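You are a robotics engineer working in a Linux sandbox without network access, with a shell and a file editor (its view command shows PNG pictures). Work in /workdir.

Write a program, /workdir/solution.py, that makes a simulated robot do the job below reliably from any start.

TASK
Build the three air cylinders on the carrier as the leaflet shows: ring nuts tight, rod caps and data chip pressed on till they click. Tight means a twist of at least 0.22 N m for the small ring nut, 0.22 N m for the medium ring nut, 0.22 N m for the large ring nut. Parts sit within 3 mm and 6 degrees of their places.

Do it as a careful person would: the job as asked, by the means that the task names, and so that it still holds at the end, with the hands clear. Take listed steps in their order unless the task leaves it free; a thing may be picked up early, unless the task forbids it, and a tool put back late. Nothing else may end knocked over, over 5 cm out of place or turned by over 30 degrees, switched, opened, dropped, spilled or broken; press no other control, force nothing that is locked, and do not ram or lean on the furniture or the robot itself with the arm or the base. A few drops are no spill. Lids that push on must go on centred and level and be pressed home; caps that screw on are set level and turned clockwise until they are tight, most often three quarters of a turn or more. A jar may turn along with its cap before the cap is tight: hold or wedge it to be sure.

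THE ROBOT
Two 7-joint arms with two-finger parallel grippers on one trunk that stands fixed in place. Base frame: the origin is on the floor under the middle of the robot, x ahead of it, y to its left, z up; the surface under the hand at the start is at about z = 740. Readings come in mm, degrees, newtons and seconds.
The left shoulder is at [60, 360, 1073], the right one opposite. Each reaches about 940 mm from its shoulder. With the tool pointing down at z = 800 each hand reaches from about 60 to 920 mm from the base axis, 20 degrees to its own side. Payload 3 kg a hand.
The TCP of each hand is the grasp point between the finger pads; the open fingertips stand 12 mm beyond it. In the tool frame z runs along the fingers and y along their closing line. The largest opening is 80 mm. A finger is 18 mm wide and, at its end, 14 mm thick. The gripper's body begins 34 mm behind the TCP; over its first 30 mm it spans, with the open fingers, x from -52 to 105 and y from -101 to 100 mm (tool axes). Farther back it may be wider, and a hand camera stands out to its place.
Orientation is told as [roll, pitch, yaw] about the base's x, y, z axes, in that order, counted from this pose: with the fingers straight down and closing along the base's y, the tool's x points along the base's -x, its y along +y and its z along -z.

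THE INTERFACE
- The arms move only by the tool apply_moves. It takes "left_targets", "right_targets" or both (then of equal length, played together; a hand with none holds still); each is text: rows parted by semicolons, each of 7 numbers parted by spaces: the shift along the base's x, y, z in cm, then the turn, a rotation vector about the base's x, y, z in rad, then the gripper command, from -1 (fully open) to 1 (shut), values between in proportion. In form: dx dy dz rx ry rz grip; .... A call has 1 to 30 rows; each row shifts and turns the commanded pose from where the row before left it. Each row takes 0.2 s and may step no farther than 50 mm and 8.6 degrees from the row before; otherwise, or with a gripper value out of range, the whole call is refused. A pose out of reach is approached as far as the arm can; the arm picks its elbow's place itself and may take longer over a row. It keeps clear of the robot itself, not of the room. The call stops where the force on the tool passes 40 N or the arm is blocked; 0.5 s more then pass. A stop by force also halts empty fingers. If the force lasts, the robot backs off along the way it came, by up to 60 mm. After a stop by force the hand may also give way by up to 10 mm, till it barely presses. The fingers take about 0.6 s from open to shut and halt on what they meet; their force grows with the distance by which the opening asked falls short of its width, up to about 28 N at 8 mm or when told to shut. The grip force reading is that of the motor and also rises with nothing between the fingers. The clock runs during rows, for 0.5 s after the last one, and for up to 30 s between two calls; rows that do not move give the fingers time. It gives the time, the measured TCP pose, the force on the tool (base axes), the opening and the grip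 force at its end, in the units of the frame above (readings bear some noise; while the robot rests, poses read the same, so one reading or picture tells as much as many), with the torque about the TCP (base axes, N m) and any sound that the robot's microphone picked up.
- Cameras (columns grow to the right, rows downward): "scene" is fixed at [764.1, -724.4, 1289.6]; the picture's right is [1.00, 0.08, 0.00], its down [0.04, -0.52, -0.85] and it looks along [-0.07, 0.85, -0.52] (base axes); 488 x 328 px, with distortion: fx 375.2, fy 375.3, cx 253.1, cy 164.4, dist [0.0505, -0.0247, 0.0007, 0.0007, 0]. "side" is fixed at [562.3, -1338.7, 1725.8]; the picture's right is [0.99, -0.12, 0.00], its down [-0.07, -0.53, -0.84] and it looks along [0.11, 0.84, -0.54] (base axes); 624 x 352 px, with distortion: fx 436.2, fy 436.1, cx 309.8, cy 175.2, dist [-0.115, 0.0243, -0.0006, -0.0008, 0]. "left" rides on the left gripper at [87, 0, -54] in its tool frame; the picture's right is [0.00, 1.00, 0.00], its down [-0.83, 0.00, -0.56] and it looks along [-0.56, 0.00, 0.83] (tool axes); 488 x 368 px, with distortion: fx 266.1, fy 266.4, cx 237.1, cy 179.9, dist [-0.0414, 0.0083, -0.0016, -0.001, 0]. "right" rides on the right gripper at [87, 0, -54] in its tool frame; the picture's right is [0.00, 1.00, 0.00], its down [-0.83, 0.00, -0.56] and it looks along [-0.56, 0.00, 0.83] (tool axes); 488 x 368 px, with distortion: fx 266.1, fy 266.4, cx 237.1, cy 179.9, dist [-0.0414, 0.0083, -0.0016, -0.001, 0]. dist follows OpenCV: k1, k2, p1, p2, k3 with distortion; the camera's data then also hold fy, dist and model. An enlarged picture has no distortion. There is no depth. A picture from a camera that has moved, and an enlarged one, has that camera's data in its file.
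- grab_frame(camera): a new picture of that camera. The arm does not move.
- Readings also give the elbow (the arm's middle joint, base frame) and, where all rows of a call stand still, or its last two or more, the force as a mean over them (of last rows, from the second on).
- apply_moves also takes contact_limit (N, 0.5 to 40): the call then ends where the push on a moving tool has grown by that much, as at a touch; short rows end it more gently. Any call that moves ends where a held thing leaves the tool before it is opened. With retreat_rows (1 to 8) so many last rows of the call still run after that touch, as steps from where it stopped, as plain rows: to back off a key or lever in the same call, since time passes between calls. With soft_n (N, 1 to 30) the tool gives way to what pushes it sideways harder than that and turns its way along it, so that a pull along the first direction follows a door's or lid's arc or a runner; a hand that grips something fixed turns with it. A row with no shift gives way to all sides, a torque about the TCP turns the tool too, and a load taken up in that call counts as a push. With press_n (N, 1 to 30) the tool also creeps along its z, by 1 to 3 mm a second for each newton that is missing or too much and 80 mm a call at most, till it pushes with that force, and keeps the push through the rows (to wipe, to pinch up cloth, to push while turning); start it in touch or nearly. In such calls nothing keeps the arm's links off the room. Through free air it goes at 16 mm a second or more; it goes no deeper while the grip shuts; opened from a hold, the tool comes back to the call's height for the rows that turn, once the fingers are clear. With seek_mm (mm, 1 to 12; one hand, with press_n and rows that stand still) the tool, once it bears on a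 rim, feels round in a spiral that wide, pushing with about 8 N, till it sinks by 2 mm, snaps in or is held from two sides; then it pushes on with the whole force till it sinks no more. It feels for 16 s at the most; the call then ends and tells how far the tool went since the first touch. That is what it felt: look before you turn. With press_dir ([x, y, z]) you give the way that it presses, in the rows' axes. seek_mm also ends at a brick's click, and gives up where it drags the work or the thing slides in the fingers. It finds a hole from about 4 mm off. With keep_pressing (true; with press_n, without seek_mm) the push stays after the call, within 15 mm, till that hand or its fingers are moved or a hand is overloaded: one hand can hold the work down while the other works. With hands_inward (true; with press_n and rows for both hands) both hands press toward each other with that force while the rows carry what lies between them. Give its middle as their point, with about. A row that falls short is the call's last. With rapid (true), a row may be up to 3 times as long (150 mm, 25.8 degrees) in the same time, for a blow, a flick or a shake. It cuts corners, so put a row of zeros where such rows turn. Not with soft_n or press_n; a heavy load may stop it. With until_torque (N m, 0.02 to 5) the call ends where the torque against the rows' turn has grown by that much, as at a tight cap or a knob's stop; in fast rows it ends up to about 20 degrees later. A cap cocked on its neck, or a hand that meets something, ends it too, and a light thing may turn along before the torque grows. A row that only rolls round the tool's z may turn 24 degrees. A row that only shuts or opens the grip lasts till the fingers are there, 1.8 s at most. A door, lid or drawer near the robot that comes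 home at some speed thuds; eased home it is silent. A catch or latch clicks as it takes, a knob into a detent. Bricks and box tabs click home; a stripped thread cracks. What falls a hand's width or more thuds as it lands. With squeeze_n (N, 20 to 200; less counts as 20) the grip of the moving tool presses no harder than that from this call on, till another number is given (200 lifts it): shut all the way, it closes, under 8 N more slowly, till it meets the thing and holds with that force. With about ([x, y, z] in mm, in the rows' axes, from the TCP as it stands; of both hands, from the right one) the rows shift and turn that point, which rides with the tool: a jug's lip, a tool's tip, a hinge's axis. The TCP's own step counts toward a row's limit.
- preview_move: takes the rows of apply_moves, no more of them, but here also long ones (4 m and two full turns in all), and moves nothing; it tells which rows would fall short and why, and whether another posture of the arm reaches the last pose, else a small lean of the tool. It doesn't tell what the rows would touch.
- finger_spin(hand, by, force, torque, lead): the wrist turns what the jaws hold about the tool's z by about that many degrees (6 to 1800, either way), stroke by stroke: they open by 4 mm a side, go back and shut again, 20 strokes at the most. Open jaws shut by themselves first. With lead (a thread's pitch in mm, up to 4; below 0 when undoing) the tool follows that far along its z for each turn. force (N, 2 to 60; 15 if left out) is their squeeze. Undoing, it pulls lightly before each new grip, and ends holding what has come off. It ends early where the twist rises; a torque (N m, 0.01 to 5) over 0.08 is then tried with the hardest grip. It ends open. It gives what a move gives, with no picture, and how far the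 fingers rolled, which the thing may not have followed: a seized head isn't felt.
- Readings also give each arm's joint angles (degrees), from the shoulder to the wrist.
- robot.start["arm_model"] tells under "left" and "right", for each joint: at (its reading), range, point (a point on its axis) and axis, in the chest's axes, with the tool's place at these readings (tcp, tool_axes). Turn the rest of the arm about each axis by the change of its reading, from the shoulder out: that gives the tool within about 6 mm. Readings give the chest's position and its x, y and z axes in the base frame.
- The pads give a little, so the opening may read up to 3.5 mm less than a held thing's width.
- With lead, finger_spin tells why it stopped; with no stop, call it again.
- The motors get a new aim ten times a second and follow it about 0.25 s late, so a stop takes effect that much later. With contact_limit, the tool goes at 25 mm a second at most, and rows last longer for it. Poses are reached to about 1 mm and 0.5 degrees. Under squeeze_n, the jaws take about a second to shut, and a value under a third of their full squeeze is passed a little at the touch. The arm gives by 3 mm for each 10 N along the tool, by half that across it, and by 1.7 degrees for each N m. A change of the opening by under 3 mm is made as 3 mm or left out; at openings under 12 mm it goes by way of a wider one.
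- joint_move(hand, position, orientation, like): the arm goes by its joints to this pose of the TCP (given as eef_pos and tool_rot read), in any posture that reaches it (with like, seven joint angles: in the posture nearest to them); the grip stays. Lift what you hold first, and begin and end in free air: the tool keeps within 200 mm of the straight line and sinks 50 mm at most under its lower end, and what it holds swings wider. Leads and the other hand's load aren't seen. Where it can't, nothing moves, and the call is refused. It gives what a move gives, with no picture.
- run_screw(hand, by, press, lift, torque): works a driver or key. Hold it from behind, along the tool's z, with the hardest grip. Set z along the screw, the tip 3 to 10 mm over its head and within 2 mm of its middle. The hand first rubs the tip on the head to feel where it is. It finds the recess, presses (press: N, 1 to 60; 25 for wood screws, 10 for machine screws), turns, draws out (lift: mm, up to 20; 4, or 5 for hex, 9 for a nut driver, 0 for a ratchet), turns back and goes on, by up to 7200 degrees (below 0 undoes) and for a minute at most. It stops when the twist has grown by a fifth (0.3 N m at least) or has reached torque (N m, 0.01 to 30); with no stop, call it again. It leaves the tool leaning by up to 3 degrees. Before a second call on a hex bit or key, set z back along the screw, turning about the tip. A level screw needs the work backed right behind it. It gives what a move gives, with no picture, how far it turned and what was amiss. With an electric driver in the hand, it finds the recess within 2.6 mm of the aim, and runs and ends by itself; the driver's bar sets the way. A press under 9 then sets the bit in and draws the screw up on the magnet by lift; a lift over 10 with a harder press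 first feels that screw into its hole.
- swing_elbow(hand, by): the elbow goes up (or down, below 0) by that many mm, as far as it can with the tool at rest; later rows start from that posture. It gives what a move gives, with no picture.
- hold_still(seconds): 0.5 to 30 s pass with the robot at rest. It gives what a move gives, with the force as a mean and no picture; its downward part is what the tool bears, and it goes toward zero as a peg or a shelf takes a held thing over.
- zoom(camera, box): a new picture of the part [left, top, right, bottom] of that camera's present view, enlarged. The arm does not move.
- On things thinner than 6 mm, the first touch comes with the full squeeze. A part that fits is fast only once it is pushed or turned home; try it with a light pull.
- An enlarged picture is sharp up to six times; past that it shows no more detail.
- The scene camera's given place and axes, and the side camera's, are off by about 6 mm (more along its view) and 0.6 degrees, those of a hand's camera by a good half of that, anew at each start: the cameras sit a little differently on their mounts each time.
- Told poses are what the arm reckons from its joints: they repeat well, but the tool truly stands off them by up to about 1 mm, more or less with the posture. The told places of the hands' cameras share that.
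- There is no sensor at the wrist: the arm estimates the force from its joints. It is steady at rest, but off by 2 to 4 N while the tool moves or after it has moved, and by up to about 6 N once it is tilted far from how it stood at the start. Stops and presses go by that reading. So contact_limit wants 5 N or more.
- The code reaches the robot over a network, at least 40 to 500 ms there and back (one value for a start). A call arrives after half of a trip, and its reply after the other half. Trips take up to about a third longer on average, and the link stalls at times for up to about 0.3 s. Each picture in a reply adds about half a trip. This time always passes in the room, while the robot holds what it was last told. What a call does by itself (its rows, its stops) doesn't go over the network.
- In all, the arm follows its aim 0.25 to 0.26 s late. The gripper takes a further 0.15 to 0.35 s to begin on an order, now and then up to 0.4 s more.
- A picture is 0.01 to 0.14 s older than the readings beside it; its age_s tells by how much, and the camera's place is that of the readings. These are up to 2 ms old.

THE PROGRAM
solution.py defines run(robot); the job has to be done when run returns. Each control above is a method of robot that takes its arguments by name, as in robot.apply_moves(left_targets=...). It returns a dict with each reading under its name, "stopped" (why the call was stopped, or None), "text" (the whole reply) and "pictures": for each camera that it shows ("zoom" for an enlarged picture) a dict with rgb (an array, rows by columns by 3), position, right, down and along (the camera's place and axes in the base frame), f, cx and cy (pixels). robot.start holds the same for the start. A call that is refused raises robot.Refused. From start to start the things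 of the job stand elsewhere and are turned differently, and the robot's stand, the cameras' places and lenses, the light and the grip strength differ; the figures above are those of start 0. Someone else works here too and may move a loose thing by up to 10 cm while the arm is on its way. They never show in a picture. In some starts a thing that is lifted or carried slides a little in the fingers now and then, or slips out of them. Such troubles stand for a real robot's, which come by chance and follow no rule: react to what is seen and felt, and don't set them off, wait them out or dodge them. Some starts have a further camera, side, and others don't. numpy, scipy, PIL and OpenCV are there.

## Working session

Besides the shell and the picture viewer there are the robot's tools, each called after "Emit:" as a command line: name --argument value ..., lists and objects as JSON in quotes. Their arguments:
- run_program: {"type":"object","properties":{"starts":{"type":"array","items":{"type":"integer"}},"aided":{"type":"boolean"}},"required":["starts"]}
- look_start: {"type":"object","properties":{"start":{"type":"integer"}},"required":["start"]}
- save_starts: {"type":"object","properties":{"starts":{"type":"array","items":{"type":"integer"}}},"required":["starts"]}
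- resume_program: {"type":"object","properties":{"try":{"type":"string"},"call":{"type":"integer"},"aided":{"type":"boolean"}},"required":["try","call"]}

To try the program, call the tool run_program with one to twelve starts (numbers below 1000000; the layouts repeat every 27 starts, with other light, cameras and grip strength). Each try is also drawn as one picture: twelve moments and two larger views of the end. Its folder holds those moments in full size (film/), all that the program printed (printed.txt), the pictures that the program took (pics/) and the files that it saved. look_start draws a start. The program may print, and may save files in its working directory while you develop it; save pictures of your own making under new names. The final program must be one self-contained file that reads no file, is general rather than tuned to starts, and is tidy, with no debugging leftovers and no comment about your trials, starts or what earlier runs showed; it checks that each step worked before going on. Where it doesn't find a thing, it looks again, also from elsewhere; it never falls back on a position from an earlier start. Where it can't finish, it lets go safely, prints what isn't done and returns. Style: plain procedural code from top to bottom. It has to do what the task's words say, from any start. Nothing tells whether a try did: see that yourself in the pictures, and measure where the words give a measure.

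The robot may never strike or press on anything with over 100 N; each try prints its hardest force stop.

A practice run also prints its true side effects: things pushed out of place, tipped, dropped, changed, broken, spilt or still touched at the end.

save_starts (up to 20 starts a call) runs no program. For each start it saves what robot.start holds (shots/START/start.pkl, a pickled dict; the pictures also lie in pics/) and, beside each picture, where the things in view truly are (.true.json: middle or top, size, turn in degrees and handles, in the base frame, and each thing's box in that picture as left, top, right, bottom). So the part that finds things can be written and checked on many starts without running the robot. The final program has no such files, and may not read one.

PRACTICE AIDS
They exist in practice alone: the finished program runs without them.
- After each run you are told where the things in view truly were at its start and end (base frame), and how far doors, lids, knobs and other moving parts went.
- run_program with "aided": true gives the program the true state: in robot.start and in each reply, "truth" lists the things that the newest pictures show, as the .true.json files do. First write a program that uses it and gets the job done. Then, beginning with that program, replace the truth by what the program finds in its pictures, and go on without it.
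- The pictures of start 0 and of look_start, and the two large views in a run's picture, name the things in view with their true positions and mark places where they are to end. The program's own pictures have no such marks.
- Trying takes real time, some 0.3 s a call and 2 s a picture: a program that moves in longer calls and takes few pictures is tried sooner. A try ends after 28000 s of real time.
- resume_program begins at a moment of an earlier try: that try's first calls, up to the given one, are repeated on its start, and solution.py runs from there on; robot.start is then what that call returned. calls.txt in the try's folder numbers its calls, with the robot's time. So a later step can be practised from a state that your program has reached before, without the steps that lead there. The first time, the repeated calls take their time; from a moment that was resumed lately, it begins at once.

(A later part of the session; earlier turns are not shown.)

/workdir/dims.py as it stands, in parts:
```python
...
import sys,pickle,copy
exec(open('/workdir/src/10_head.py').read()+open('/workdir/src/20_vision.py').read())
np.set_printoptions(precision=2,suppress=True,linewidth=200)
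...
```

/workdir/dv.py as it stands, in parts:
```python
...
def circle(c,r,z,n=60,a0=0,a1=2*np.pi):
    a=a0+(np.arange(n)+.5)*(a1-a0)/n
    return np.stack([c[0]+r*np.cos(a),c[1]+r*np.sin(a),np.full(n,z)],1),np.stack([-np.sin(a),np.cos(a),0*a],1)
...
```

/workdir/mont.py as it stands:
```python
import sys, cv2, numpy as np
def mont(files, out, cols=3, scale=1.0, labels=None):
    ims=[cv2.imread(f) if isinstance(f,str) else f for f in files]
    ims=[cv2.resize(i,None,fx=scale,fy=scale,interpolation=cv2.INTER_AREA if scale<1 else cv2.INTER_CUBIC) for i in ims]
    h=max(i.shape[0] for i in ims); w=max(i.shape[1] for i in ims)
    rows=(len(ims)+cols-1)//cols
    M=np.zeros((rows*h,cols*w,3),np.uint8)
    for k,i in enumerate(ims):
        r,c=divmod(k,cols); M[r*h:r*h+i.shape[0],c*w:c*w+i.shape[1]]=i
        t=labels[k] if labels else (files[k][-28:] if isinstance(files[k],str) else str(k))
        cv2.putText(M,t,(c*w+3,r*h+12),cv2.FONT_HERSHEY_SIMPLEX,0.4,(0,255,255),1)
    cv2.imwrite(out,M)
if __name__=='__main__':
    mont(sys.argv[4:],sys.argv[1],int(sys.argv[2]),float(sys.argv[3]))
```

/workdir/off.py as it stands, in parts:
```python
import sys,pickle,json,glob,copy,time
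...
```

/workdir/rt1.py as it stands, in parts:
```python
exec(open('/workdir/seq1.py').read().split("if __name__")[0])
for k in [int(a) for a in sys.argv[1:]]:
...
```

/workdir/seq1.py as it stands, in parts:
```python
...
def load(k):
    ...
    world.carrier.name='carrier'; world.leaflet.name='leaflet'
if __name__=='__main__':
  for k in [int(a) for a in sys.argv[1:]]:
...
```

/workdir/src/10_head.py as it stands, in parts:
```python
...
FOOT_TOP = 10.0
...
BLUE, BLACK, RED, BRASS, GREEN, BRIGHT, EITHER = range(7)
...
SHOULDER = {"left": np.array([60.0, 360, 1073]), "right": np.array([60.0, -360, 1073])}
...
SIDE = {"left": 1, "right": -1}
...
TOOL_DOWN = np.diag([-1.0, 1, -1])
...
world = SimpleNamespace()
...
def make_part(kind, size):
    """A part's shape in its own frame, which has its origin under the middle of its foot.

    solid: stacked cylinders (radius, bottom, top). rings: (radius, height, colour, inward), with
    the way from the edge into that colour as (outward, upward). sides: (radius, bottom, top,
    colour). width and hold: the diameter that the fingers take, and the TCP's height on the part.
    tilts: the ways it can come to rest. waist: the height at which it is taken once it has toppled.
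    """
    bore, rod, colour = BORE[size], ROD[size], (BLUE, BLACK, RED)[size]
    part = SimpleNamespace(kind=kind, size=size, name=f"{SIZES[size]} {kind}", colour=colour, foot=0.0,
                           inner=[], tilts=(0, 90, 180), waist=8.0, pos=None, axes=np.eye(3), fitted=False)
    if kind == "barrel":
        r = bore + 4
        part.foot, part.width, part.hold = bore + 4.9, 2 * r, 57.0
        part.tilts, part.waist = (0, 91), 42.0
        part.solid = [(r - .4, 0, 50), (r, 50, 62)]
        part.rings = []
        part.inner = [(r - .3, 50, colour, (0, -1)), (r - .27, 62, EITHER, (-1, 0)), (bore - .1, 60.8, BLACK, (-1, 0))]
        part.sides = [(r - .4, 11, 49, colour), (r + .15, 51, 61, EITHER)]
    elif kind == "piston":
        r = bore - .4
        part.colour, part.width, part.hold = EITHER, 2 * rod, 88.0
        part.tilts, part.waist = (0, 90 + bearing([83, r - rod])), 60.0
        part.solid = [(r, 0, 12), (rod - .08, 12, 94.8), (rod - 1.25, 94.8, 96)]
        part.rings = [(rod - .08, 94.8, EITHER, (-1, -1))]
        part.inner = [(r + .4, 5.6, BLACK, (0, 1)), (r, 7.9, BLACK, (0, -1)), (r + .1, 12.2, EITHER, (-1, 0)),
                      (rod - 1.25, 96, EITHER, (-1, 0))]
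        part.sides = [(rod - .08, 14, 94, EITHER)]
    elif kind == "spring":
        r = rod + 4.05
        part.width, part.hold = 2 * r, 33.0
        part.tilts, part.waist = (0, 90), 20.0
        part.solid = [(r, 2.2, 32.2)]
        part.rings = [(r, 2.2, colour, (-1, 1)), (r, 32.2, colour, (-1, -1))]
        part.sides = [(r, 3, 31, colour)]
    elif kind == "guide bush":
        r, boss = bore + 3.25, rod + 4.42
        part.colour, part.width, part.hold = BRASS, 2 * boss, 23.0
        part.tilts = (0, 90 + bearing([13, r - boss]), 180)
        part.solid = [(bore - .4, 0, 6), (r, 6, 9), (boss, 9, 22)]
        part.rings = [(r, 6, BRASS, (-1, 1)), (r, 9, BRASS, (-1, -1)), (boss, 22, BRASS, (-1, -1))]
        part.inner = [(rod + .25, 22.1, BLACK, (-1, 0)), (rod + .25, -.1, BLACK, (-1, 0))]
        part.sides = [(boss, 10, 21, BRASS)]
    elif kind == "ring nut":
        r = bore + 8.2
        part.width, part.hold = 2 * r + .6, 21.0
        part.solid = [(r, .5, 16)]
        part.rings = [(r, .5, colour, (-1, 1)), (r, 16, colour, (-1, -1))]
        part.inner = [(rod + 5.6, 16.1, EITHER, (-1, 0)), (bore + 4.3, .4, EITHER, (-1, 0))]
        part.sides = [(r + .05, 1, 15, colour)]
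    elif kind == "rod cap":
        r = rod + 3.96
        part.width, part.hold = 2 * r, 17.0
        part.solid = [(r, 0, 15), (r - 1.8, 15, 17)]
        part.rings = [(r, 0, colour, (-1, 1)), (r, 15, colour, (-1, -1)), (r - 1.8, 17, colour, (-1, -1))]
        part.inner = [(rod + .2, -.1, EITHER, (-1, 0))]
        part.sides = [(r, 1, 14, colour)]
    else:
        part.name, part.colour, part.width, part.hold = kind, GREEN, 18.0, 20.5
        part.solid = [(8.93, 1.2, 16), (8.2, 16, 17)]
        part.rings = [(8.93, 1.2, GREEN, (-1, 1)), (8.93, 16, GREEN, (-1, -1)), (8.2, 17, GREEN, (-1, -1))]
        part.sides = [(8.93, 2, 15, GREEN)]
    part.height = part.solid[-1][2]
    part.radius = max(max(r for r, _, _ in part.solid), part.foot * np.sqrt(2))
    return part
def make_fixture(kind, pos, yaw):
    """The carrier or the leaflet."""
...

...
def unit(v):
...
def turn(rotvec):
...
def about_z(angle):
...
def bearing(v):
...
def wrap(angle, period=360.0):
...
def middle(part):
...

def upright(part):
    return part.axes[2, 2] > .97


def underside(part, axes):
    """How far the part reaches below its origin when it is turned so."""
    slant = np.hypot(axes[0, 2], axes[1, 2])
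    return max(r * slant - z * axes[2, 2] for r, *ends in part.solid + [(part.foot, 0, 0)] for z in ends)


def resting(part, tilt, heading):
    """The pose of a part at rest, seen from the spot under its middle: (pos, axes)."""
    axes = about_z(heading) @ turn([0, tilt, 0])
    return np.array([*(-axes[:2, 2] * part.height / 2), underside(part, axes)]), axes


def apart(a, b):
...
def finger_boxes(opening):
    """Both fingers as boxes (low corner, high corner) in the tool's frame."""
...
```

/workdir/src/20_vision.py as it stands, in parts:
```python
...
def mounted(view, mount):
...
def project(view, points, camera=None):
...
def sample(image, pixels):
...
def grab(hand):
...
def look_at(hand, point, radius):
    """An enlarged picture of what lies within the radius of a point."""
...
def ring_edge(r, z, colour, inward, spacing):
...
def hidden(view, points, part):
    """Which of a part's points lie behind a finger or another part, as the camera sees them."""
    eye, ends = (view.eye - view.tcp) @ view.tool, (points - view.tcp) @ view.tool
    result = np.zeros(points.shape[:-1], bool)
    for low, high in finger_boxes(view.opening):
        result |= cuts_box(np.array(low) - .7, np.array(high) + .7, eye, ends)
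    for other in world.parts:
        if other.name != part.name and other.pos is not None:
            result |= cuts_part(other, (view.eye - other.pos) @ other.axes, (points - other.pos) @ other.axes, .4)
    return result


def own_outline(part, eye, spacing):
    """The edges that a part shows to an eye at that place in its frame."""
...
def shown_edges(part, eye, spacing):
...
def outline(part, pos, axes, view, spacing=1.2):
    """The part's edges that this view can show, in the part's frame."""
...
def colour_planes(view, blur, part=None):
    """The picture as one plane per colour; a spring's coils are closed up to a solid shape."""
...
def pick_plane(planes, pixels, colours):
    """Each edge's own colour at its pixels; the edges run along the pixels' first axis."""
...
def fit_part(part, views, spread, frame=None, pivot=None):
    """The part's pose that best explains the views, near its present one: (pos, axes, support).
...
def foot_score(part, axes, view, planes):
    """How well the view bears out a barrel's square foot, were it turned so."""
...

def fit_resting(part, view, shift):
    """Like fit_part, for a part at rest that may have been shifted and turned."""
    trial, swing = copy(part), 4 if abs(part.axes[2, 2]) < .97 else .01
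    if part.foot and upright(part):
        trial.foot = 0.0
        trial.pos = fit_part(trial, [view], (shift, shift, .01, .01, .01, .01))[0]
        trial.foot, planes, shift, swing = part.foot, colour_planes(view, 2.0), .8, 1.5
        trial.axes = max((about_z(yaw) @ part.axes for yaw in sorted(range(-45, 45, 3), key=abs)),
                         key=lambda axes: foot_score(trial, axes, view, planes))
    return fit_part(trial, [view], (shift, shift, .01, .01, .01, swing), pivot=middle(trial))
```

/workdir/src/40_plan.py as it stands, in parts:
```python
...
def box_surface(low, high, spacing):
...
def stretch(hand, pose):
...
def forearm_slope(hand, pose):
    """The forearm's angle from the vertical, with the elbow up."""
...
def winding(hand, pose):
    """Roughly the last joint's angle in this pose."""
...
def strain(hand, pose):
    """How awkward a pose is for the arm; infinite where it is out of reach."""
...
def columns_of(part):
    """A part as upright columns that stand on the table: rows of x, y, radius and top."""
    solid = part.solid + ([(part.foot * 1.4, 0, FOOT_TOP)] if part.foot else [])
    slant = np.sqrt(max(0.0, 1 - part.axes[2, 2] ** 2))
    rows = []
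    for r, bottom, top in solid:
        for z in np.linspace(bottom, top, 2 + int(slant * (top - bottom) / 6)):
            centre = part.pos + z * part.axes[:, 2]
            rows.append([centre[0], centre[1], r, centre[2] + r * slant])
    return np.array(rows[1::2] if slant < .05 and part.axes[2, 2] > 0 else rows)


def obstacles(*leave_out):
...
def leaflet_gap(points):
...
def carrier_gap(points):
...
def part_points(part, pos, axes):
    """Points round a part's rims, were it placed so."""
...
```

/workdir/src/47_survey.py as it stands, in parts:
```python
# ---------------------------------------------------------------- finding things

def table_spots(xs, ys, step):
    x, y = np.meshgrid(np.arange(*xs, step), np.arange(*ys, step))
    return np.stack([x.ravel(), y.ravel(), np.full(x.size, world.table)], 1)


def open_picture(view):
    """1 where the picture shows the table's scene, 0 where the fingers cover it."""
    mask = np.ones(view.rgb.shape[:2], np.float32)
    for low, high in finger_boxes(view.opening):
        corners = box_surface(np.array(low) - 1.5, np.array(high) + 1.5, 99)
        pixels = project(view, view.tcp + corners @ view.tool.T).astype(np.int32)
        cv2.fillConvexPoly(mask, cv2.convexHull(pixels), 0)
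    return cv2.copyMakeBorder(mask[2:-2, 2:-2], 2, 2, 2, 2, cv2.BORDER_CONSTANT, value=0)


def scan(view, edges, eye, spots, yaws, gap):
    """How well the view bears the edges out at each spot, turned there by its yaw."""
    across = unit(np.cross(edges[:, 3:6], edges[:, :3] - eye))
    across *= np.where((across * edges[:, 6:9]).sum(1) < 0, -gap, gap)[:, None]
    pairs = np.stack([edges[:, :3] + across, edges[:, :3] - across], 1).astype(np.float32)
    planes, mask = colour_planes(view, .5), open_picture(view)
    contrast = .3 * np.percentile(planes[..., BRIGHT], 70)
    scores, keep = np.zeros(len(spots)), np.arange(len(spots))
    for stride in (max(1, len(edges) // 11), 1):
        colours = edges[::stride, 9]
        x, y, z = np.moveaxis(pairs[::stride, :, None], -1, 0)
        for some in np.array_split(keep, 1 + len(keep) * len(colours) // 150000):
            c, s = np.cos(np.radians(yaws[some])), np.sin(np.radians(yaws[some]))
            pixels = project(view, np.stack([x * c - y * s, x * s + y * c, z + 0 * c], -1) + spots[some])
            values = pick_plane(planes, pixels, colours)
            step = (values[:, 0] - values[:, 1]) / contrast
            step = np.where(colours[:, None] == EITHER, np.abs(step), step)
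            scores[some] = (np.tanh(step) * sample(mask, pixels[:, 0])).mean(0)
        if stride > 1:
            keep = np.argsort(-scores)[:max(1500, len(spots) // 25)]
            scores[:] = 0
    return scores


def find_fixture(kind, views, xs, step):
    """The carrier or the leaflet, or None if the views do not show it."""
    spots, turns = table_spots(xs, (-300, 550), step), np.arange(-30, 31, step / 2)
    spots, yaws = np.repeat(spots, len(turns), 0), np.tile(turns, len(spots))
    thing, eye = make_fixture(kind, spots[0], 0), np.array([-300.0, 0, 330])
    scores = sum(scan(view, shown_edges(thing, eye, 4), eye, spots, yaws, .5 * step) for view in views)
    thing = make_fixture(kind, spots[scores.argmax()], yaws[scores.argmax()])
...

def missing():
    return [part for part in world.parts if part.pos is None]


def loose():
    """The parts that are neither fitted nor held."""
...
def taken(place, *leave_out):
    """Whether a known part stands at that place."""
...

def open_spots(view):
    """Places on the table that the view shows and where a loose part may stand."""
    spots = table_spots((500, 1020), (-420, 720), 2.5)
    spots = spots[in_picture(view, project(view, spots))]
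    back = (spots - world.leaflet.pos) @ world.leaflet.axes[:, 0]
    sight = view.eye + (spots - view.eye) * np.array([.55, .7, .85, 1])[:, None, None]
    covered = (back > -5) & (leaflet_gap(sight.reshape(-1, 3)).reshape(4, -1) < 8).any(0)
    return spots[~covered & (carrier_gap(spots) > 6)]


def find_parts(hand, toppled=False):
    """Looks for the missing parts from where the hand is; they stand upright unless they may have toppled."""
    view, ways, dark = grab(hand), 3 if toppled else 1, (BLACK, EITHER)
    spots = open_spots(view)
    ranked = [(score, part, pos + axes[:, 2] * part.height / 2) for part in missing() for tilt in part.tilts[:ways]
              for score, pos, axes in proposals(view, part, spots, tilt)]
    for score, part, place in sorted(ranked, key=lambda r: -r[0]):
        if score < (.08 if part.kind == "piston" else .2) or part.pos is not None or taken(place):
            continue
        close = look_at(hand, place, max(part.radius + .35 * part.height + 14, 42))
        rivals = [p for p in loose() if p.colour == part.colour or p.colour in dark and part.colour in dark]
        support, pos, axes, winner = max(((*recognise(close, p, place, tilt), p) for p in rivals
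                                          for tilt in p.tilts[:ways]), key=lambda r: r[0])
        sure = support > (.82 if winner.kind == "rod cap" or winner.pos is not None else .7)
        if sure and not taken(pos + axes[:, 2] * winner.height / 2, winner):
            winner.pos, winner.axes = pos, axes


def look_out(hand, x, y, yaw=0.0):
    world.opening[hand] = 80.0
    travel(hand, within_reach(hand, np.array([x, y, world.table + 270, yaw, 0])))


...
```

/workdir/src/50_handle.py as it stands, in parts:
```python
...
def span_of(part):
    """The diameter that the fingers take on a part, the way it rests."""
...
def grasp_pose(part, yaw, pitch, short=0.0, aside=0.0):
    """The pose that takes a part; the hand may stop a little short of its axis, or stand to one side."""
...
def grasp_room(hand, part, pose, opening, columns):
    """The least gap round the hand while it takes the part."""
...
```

```bash
cd /workdir && ls runs/031_start23/state_fail* && cat > g1.py <<'EOF'
exec(open('/workdir/seq1.py').read().split("if __name__")[0])
load(sys.argv[1]); part=next(p for p in world.parts if p.name==sys.argv[2]); print(part.pos,part.axes[:,2])
cols=obstacles(part)
for hand in SIDE:
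  for pitch in (0,22,32,42,50,58,-22,-32,-42,-50):
    ahead=bearing(part.pos-SHOULDER[hand])
    for yaw in ahead + wrap(bearing(part.axes[:, 2]) - ahead, 180) + np.array([-180, 0, 180]):
        p=grasp_pose(part,yaw,pitch)
        if stretch(hand,p)<740 and -201<winding(hand,p)<100: print(hand,p,f'stretch {stretch(hand,p):.0f} wound {winding(hand,p):.0f} slope {forearm_slope(hand,p):.0f} strain {strain(hand,p):.1f} room {grasp_room(hand,part,p,span_of(part)+9,cols):.0f}')
EOF
python3 g1.py 031_start23/$(basename runs/031_start23/state_fail*) "medium barrel"
```

```text
runs/031_start23/state_fail155.pkl
[898.27  37.23 760.99] [-0.86 -0.51 -0.02]
left [862.27  15.61 762.25  30.99  42.  ] stretch 738 wound 54 slope 65 strain inf room 0
left [862.27  15.61 762.25  30.99  50.  ] stretch 734 wound 54 slope 63 strain inf room 0
left [862.27  15.61 762.25  30.99  58.  ] stretch 733 wound 54 slope 62 strain inf room 0
left [ 862.27   15.61  762.25 -149.01  -42.  ] stretch 738 wound -126 slope 65 strain inf room -0
left [ 862.27   15.61  762.25 -149.01  -50.  ] stretch 734 wound -126 slope 63 strain inf room -2
right [862.27  15.61 762.25  30.99  32.  ] stretch 725 wound -6 slope 64 strain inf room -14
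right [862.27  15.61 762.25  30.99  42.  ] stretch 715 wound -6 slope 55 strain 9.2 room 0
right [862.27  15.61 762.25  30.99  50.  ] stretch 714 wound -6 slope 51 strain 9.8 room 0
right [862.27  15.61 762.25  30.99  58.  ] stretch 718 wound -6 slope 52 strain inf room 0
right [862.27  15.61 762.25 210.99 -32.  ] stretch 725 wound -186 slope 64 strain inf room 4
right [862.27  15.61 762.25 210.99 -42.  ] stretch 715 wound -186 slope 55 strain 12.2 room -0
right [862.27  15.61 762.25 210.99 -50.  ] stretch 714 wound -186 slope 51 strain 12.8 room -2
```

```bash
cd /workdir && cp -r src bak/src_v2 && cat > off.py <<'EOF'
import sys,pickle,json,glob,time,os
exec(''.join(open(f).read() for f in sorted(glob.glob('/workdir/src/*.py'))))
np.set_printoptions(precision=2,suppress=True,linewidth=200)
def fresh(p):
    q=make_part(p.kind,p.size)
    for a in ('pos','axes','fitted','grip','span'):
        if hasattr(p,a): setattr(q,a,getattr(p,a))
    return q
def load_state(path):
    d,_,_=pickle.load(open('/workdir/runs/'+path,'rb')); vars(world).update(d)
    old=world.parts; world.parts=[fresh(p) for p in old]
    world.held={h:next((q for p,q in zip(old,world.parts) if p is world.held[h]),None) for h in SIDE}
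    world.carrier.name='carrier'; world.leaflet.name='leaflet'
def P(name): return next(p for p in world.parts if p.name==name)
def disk_view(path,hand,opening=80.):
    j=json.load(open(path[:-4]+'.json')); j['rgb']=cv2.imread(path)[:,:,::-1].copy()
    u,_,vt=np.linalg.svd(np.array([j['right'],j['down'],j['along']],float)); A=u@vt; e=np.array(j['position'],float)
    L=world.lens[hand]; u,_,vt=np.linalg.svd(np.array([L['right'],L['down'],L['along']],float)); A0=u@vt
    v=SimpleNamespace(rgb=j['rgb'],hand=hand,f=np.array([j['f'],j.get('fy',j['f'])]),dist=j.get('dist'),centre=np.array([j['cx'],j['cy']])-.5,opening=opening)
    v.tool=A.T@A0@TOOL_DOWN; v.tcp=e-v.tool@np.array([87.,0,-54])
    v.eye,v.axes=mounted(v,world.mount[hand]); return v
def pics(run): return sorted(glob.glob(f'/workdir/runs/{run}/pics/*.png'),key=lambda f:int(os.path.basename(f).split('_')[0]))
def draw(view,pts,col=(0,255,0),im=None,scale=1):
    if im is None: im=cv2.resize(np.ascontiguousarray(view.rgb[:,:,::-1]),None,fx=scale,fy=scale,interpolation=cv2.INTER_CUBIC)
    for u,v in (project(view,pts)+.5)*scale-.5: cv2.circle(im,(int(u*16),int(v*16)),12,col,-1,cv2.LINE_AA,4)
    return im
EOF
python3 - <<'EOF'
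exec(open('/workdir/off.py').read())
load_state('031_start15/state_lost80.pkl'); L=world.lens['left']; print({k:v for k,v in L.items() if k!='rgb'}); print(world.mount)
EOF
```

```text
{'position': array([ 526.2,  268.5, 1134.2]), 'right': array([-0.,  1., -0.]), 'down': array([0.83, 0.  , 0.56]), 'along': array([ 0.56, -0.  , -0.83]), 'f': 266.1, 'cx': 237.1, 'cy': 179.9, 'fy': 266.4, 'dist': array([-0.04,  0.01, -0.  , -0.  ,  0.  ]), 'model': 'radial', 'age_s': 0.022}
{'left': array([ 89.43,   4.29, -51.78, -26.91, -26.28,  86.67]), 'right': array([ 87.98,   1.71, -56.69, -26.86, -26.8 ,  86.98])}
```

```bash
cd /workdir && python3 mont.py tmp/m.png 2 1.0 runs/031_start3/fits/330.jpg runs/031_start3/fits/318.jpg; sed -n 420,430p runs/031_start3/log.txt | cut -c1-120; head -2 runs/031_start3/log.txt | cut -c1-200
```

```text
   fit 323 medium piston sup=0.45 pos=[952.25  76.55 739.92] d=[-0.75  0.55 -0.  ] tilt=[0. 0.] yaw=171.5
   fit 324 medium piston sup=0.29 pos=[947.02 117.79 756.79] d=[1.07 0.24 0.  ] tilt=[ -5.02 -56.69] yaw=84.9
   fit 325 large piston sup=0.36 pos=[966.39  60.3  739.92] d=[-0.11 -0.7   0.  ] tilt=[0. 0.] yaw=168.9
   fit 326 large piston sup=0.21 pos=[939.31 101.25 760.99] d=[ 2.79 -1.26  0.  ] tilt=[ -4.75 -56.54] yaw=85.2
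   fit 327 medium spring sup=0.38 pos=[964.36  58.18 739.92] d=[ 0.86 -1.32  0.  ] tilt=[0. 0.] yaw=168.5
   fit 328 medium spring sup=0.65 pos=[963.82  70.61 749.97] d=[-0.18 -0.1   0.  ] tilt=[ -9.1  -56.57] yaw=-99.1
   fit 329 medium ring nut sup=0.08 pos=[935.01  56.98 739.92] d=[ 0.01  0.48 -0.  ] tilt=[0. 0.] yaw=166.5
   fit 330 medium ring nut sup=0.82 pos=[967.1   51.7  764.12] d=[ 2.14 -1.45  0.  ] tilt=[ 9.37 56.52] yaw=-99.4
   fit 331 medium ring nut sup=0.23 pos=[962.64  59.26 755.92] d=[ 0.64 -1.74  0.  ] tilt=[0. 0.] yaw=-11.3
   fit 332 medium rod cap sup=0.28 pos=[965.9   58.   739.92] d=[ 0.9 -1.5  0. ] tilt=[0. 0.] yaw=168.5
   fit 333 medium rod cap sup=0.68 pos=[963.08  68.43 749.88] d=[ 1.58  0.45 -0.  ] tilt=[ -8.65 -56.64] yaw=-98.5
survey 92.4 22 [765.75 160.45 739.92] [950.94  89.45 739.92] -9
== state survey at call 55
```

View /workdir/tmp/m.png

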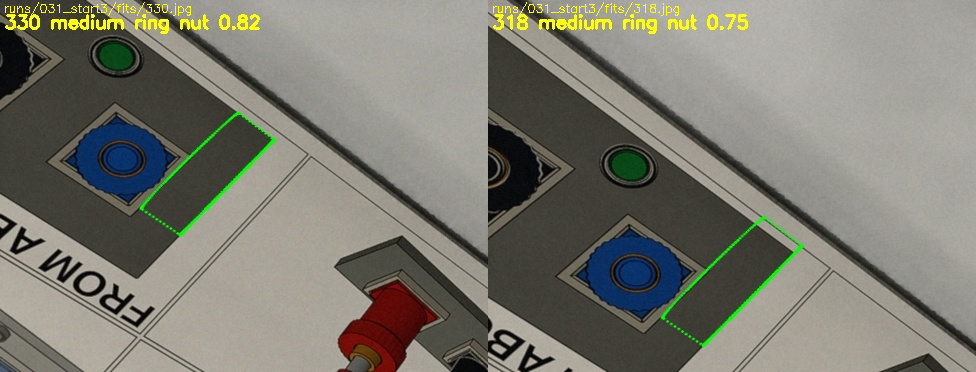

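```bash
cd /workdir && python3 - <<'EOF'
def sub(path,old,new):
    s=open(path).read(); assert s.count(old)==1,(path,old,s.count(old)); open(path,'w').write(s.replace(old,new))
def cut(path,start,end,new):
    s=open(path).read(); a=s.index(start); b=s.index(end,a) if end else len(s); open(path,'w').write(s[:a]+new+s[b:])
H='src/10_head.py'
sub(H,'''    tilts: the ways it can come to rest. waist: the height at which it is taken once it has toppled.
''','''    tilts: the ways it can rest on the table. steady: the tilt from which it tips back onto its foot.
    waist: the height at which it is taken once it has toppled. mouth: the radius of the opening
    under a part whose two ends have much the same outline.
''')
sub(H,'''                           inner=[], tilts=(0, 90, 180), waist=8.0, pos=None, axes=np.eye(3), fitted=False)
''','''                           inner=[], tilts=(0, 90, 180), steady=45.0, waist=8.0, mouth=0.0,
                           pos=None, axes=np.eye(3), fitted=False)
''')
sub(H,"part.tilts, part.waist = (0, 91), 42.0","part.tilts, part.steady, part.waist = (0, 91), 26.0, 42.0")
sub(H,"part.tilts, part.waist = (0, 90 + bearing([83, r - rod])), 60.0","part.tilts, part.steady, part.waist = (0, 90 + bearing([83, r - rod])), 22.0, 60.0")
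sub(H,"part.tilts, part.waist = (0, 90), 20.0","part.tilts, part.steady, part.waist = (0, 90), 26.0, 20.0")
sub(H,"part.width, part.hold = 2 * r + .6, 21.0","part.width, part.hold, part.steady, part.mouth = 2 * r + .6, 21.0, 60.0, bore + 4.3")
sub(H,"(bore + 4.3, .4, EITHER, (-1, 0))]","(part.mouth, .4, EITHER, (-1, 0))]")
sub(H,"        part.width, part.hold = 2 * r, 17.0\n","        part.width, part.hold, part.mouth = 2 * r, 17.0, rod + .25\n")
sub(H,"        part.inner = [(rod + .2, -.1, EITHER, (-1, 0))]\n","")
sub(H,'''def upright(part):
    return part.axes[2, 2] > .97
''','''def tilt_of(axes):
    return np.degrees(np.arccos(np.clip(axes[2, 2], -1, 1)))


def upright(part):
    """Whether a part stands rather than lies."""
    return tilt_of(part.axes) < 45
''')
sub(H,'''def resting(part, tilt, heading):
    """The pose of a part at rest, seen from the spot under its middle: (pos, axes)."""
    axes = about_z(heading) @ turn([0, tilt, 0])
    return np.array([*(-axes[:2, 2] * part.height / 2), underside(part, axes)]), axes
''','''def resting(part, axes):
    """Where the origin of a part that is turned so lies, seen from the spot on the table under its middle."""
    return np.array([*(-axes[:2, 2] * part.height / 2), underside(part, axes)])


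def propped(part):
    """Whether a loose part rests on more than the bare table."""
    aloft = part.pos[2] - underside(part, part.axes) > world.table + 1.5
    return not part.fitted and (aloft or min(abs(tilt_of(part.axes) - tilt) for tilt in part.tilts) > 1)
''')

V='src/20_vision.py'
sub(V,'''    """Which of a part's points lie behind a finger or another part, as the camera sees them."""
    eye, ends = (view.eye - view.tcp) @ view.tool, (points - view.tcp) @ view.tool
    result = np.zeros(points.shape[:-1], bool)
''','''    """Which of a part's points lie behind a finger, the leaflet or another part, as the camera sees them."""
    eye, ends = (view.eye - view.tcp) @ view.tool, (points - view.tcp) @ view.tool
    result = leaflet_gap(points) < -3
''')
cut(V,'def fit_resting(',None,'''def mouth_contrast(part, view, height):
    """How sharply the brightness changes where the rim of the part's mouth would be, at that height."""
    plane = colour_planes(view, .8)[..., BRIGHT] + 6
    rim = ring_edge(part.mouth, height, EITHER, (1, 0), 1.0)
    inside, outside = (sample(plane, project(view, part.pos + (rim[:, :3] + by * rim[:, 6:9]) @ part.axes.T))
                       for by in (-1.5, 1.8))
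    return np.median(np.abs(np.log(outside / inside)))


def end_for_end(part, view):
    """Whether the view shows that a part's mouth is at its other end."""
    facing = unit(view.eye - middle(part)) @ part.axes[:, 2]
    if not part.mouth or part.fitted or abs(facing) < .35:
        return False
    return mouth_contrast(part, view, part.height) > .14 if facing > 0 else mouth_contrast(part, view, 0) < .06


def fit_resting(part, view, shift, free=False):
    """Like fit_part, for a part at rest; only one that is free or propped may rise or tilt."""
    trial, free, lying = copy(part), free or propped(part), abs(part.axes[2, 2]) < .97

    def refit(slide, swing):
        spread = (slide, slide, slide, 3, 3, 3) if free else (slide, slide, .01, .01, .01, swing)
        trial.pos, trial.axes, share = fit_part(trial, [view], spread, pivot=middle(trial))
        return share

    if part.foot and (free or not lying):
        trial.foot = 0.0
        refit(shift, .01)
        trial.foot, planes, shift = part.foot, colour_planes(view, 2.0), .8
        trial.axes = max((trial.axes @ about_z(roll) for roll in sorted(range(-45, 45, 3), key=abs)),
                         key=lambda axes: foot_score(trial, axes, view, planes))
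    support = refit(shift, 4 if lying else 1.5 if part.foot else .01)
    if support > .45 and end_for_end(trial, view):
        trial.pos, trial.axes = trial.pos + part.height * trial.axes[:, 2], trial.axes * [1, -1, -1]
        support = max(support, refit(.8, 1.5))
    return trial.pos, trial.axes, support


''')

S='src/47_survey.py'
cut(S,'def open_picture(','def missing(','''def open_picture(view):
    """1 where the picture may show something new, 0 where the fingers or known parts cover it."""
    shapes = [view.tcp + box_surface(np.array(low) - 1.5, np.array(high) + 1.5, 99) @ view.tool.T
              for low, high in finger_boxes(view.opening)]
    for part in world.parts:
        for r, *ends in solids_of(part) if part.pos is not None else ():
            rims = np.vstack([ring_edge(r, z, 0, (0, 0), 9)[:, :3] for z in ends])
            shapes.append(part.pos + rims @ part.axes.T)
    mask = np.ones(view.rgb.shape[:2], np.float32)
    for shape in shapes:
        if ((shape - view.eye) @ view.axes[2]).min() > 5:
            cv2.fillConvexPoly(mask, cv2.convexHull(project(view, shape).astype(np.int32)), 0)
    return cv2.copyMakeBorder(mask[2:-2, 2:-2], 2, 2, 2, 2, cv2.BORDER_CONSTANT, value=0)


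def scan(view, outlines, eye, spots, yaws, gap):
    """How well the view bears out each of the outlines at each spot, turned there by its yaw."""
    planes, mask = colour_planes(view, .5), open_picture(view)
    contrast = .3 * np.percentile(planes[..., BRIGHT], 70)
    for edges in outlines:
        across = unit(np.cross(edges[:, 3:6], edges[:, :3] - eye))
        across *= np.where((across * edges[:, 6:9]).sum(1) < 0, -gap, gap)[:, None]
        pairs = np.stack([edges[:, :3] + across, edges[:, :3] - across], 1).astype(np.float32)
        keep = np.arange(len(spots))
        for stride in (max(1, len(edges) // 11), 1):
            colours, scores = edges[::stride, 9], np.zeros(len(spots))
            x, y, z = np.moveaxis(pairs[::stride, :, None], -1, 0)
            for some in np.array_split(keep, 1 + len(keep) * len(colours) // 150000):
                c, s = np.cos(np.radians(yaws[some])), np.sin(np.radians(yaws[some]))
                pixels = project(view, np.stack([x * c - y * s, x * s + y * c, z + 0 * c], -1) + spots[some])
                values = pick_plane(planes, pixels, colours)
                step = (values[:, 0] - values[:, 1]) / contrast
                step = np.where(colours[:, None] == EITHER, np.abs(step), step)
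                scores[some] = (np.tanh(step) * sample(mask, pixels[:, 0])).mean(0)
            keep = np.argsort(-scores)[:max(200, len(spots) // 25)]
        yield scores


def find_fixture(kind, views, xs, step):
    """The carrier or the leaflet, or None if the views do not show it."""
    spots, turns = table_spots(xs, (-300, 550), step), np.arange(-30, 31, step / 2)
    spots, yaws = np.repeat(spots, len(turns), 0), np.tile(turns, len(spots))
    thing, eye = make_fixture(kind, spots[0], 0), np.array([-300.0, 0, 330])
    scores = sum(next(scan(view, [shown_edges(thing, eye, 4)], eye, spots, yaws, .5 * step)) for view in views)
    thing = make_fixture(kind, spots[scores.argmax()], yaws[scores.argmax()])
    thing.pos, thing.axes, support = fit_part(thing, views, (5, 5, .01, .01, .01, 2))
    return thing if scores.max() > .25 and support > .4 else None


def template(part, axes, eye):
    """The outline of a part that is turned so and rests on the table, seen from the spot under its middle."""
    stand_in, pos = copy(part), resting(part, axes)
    stand_in.foot = part.foot if tilt_of(axes) > 70 else 0.0
    edges = own_outline(stand_in, (eye - pos) @ axes, 4.0 if part.radius > 14 else 2.5)
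    edges[:, :9] = (edges[:, :9].reshape(-1, 3) @ axes.T).reshape(-1, 9)
    edges[:, :3] += pos
    return edges


def proposals(view, part, spots, tilts):
    """The likeliest poses in a view of a part that has one of these tilts: (score, pos, axes)."""
    counts = 1 + (np.sin(np.radians(tilts)) * (59.5 if part.height > 50 else 23.5)).astype(int)
    turns = [about_z(heading) @ turn([0, tilt, 0]) for tilt, count in zip(tilts, counts)
             for heading in np.arange(count) * 360 / count]
    facing, eye = bearing((view.eye - spots).T), np.array([220.0, 0, 330])
    scores = np.array(list(scan(view, [template(part, axes, eye) for axes in turns], eye, spots, facing,
                                1.2 if part.kind == "piston" else 2.0)))
    choice, scores, found = scores.argmax(0), scores.max(0), []
    for _ in range(3):
        best = scores.argmax()
        axes = about_z(facing[best]) @ turns[choice[best]]
        found.append((scores[best], spots[best] + resting(part, axes), axes))
        scores[apart(spots, spots[best]) < 22] = 0
    return found


def recognise(view, part, place, tilts, free=False):
    """Tries the part near that place in a close-up, with one of these tilts: (support, pos, axes, part)."""
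    spots = table_spots(place[0] + np.array([-24, 25]), place[1] + np.array([-24, 25]), 2.0 if free else 1.5)
    trial = copy(part)
    score, trial.pos, trial.axes = proposals(view, part, spots, tilts)[0]
    if score < .05:
        return 0.0, trial.pos, trial.axes, part
    pos, axes, support = fit_resting(trial, view, 2.0 if free else 1.2, free)
    shown = len(outline(part, pos, axes, view)) / len(own_outline(part, (view.eye - pos) @ axes, 1.2))
    possible = free or carrier_gap(part_points(part, pos, axes)).min() > -3
    return support * min(1.0, shown / .7) * possible, pos, axes, part


''')
sub(S,'''def open_spots(view):
    """Places on the table that the view shows and where a loose part may stand."""''','''def open_spots(view):
    """Places on the table that the view shows."""''')
sub(S,"    return spots[~covered & (carrier_gap(spots) > 6)]\n","    return spots[~covered]\n")
cut(S,'def find_parts(','def look_out(','''def identify(view, part, place, toppled):
    """Which of the parts of this one's colour a close-up shows, and how it rests: (support, pos, axes, part)."""
    dark = (BLACK, EITHER)
    rivals = [p for p in loose() if (p.colour == part.colour or p.colour in dark and part.colour in dark)
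              and (p.pos is None or apart(p.pos, place) < 130 or not toppled)]
    best = max((recognise(view, p, place, [tilt]) for p in rivals for tilt in p.tilts[:3 if toppled else 1]),
               key=lambda found: found[0])
    if toppled and best[0] < .9:
        leaning = max((recognise(view, part, place, tilts, True) for tilts in LEANS), key=lambda found: found[0])
        return leaning if leaning[0] > best[0] + .1 else best
    return best


def find_parts(hand, toppled=False):
    """Looks for the missing parts from where the hand is; they stand on the table unless they may have toppled."""
    view, tried = grab(hand), []
    spots = open_spots(view)
    spots = spots if toppled else spots[carrier_gap(spots) > 6]
    ranked = [(score, part, pos + axes[:, 2] * part.height / 2) for part in missing()
              for tilt in part.tilts[:3 if toppled else 1] for score, pos, axes in proposals(view, part, spots, [tilt])]
    for score, part, place in sorted(ranked, key=lambda r: -r[0]):
        again = any(p is part and apart(place, other) < 12 for p, other in tried)
        if score < (.08 if part.kind == "piston" else .2) or part.pos is not None or taken(place) or again:
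            continue
        tried.append((part, place))
        close = look_at(hand, place, max(part.radius + .35 * part.height + 14, 42))
        support, pos, axes, winner = identify(close, part, place, toppled)
        sure = support > (.82 if winner.kind == "rod cap" or winner.pos is not None else .7)
        if sure and not taken(pos + axes[:, 2] * winner.height / 2, winner):
            winner.pos, winner.axes = pos, axes


''')
sub(S,'''# ---------------------------------------------------------------- finding things
''','''# ---------------------------------------------------------------- finding things

# The tilts at which a part is tried, group by group, when it may lean on something.
LEANS = ((0, 15, 30), (45, 60, 75), (90, 105, 120), (135, 155, 180))

''')
sub(H,'''def underside(part, axes):''','''def solids_of(part):
    """The part as stacked cylinders, with one round its square foot."""
    return part.solid + ([(part.foot * 1.4, 0, FOOT_TOP)] if part.foot else [])


def underside(part, axes):''')
P='src/40_plan.py'
sub(P,'''    solid = part.solid + ([(part.foot * 1.4, 0, FOOT_TOP)] if part.foot else [])
    slant = np.sqrt(max(0.0, 1 - part.axes[2, 2] ** 2))
    rows = []
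    for r, bottom, top in solid:
''','''    slant = np.sqrt(max(0.0, 1 - part.axes[2, 2] ** 2))
    rows = []
    for r, bottom, top in solids_of(part):
''')
sub(P,'''    solid = part.solid + ([(part.foot * 1.4, 0, FOOT_TOP)] if part.foot else [])
    rims = [ring_edge(r, z, 0, (0, 0), 6)[:, :3] for r, bottom, top in solid
''','''    rims = [ring_edge(r, z, 0, (0, 0), 6)[:, :3] for r, bottom, top in solids_of(part)
''')
EOF
python3 -m py_compile <(cat src/*.py) 2>&1 | tail -3; grep -n "def underside" -A5 src/10_head.py
```

```text
[Errno 2] No such file or directory: '/dev/fd/__pycache__'188:def underside(part, axes):
189-    """How far the part reaches below its origin when it is turned so."""
190-    slant = np.hypot(axes[0, 2], axes[1, 2])
191-    return max(r * slant - z * axes[2, 2] for r, *ends in part.solid + [(part.foot, 0, 0)] for z in ends)
192-
193-
```

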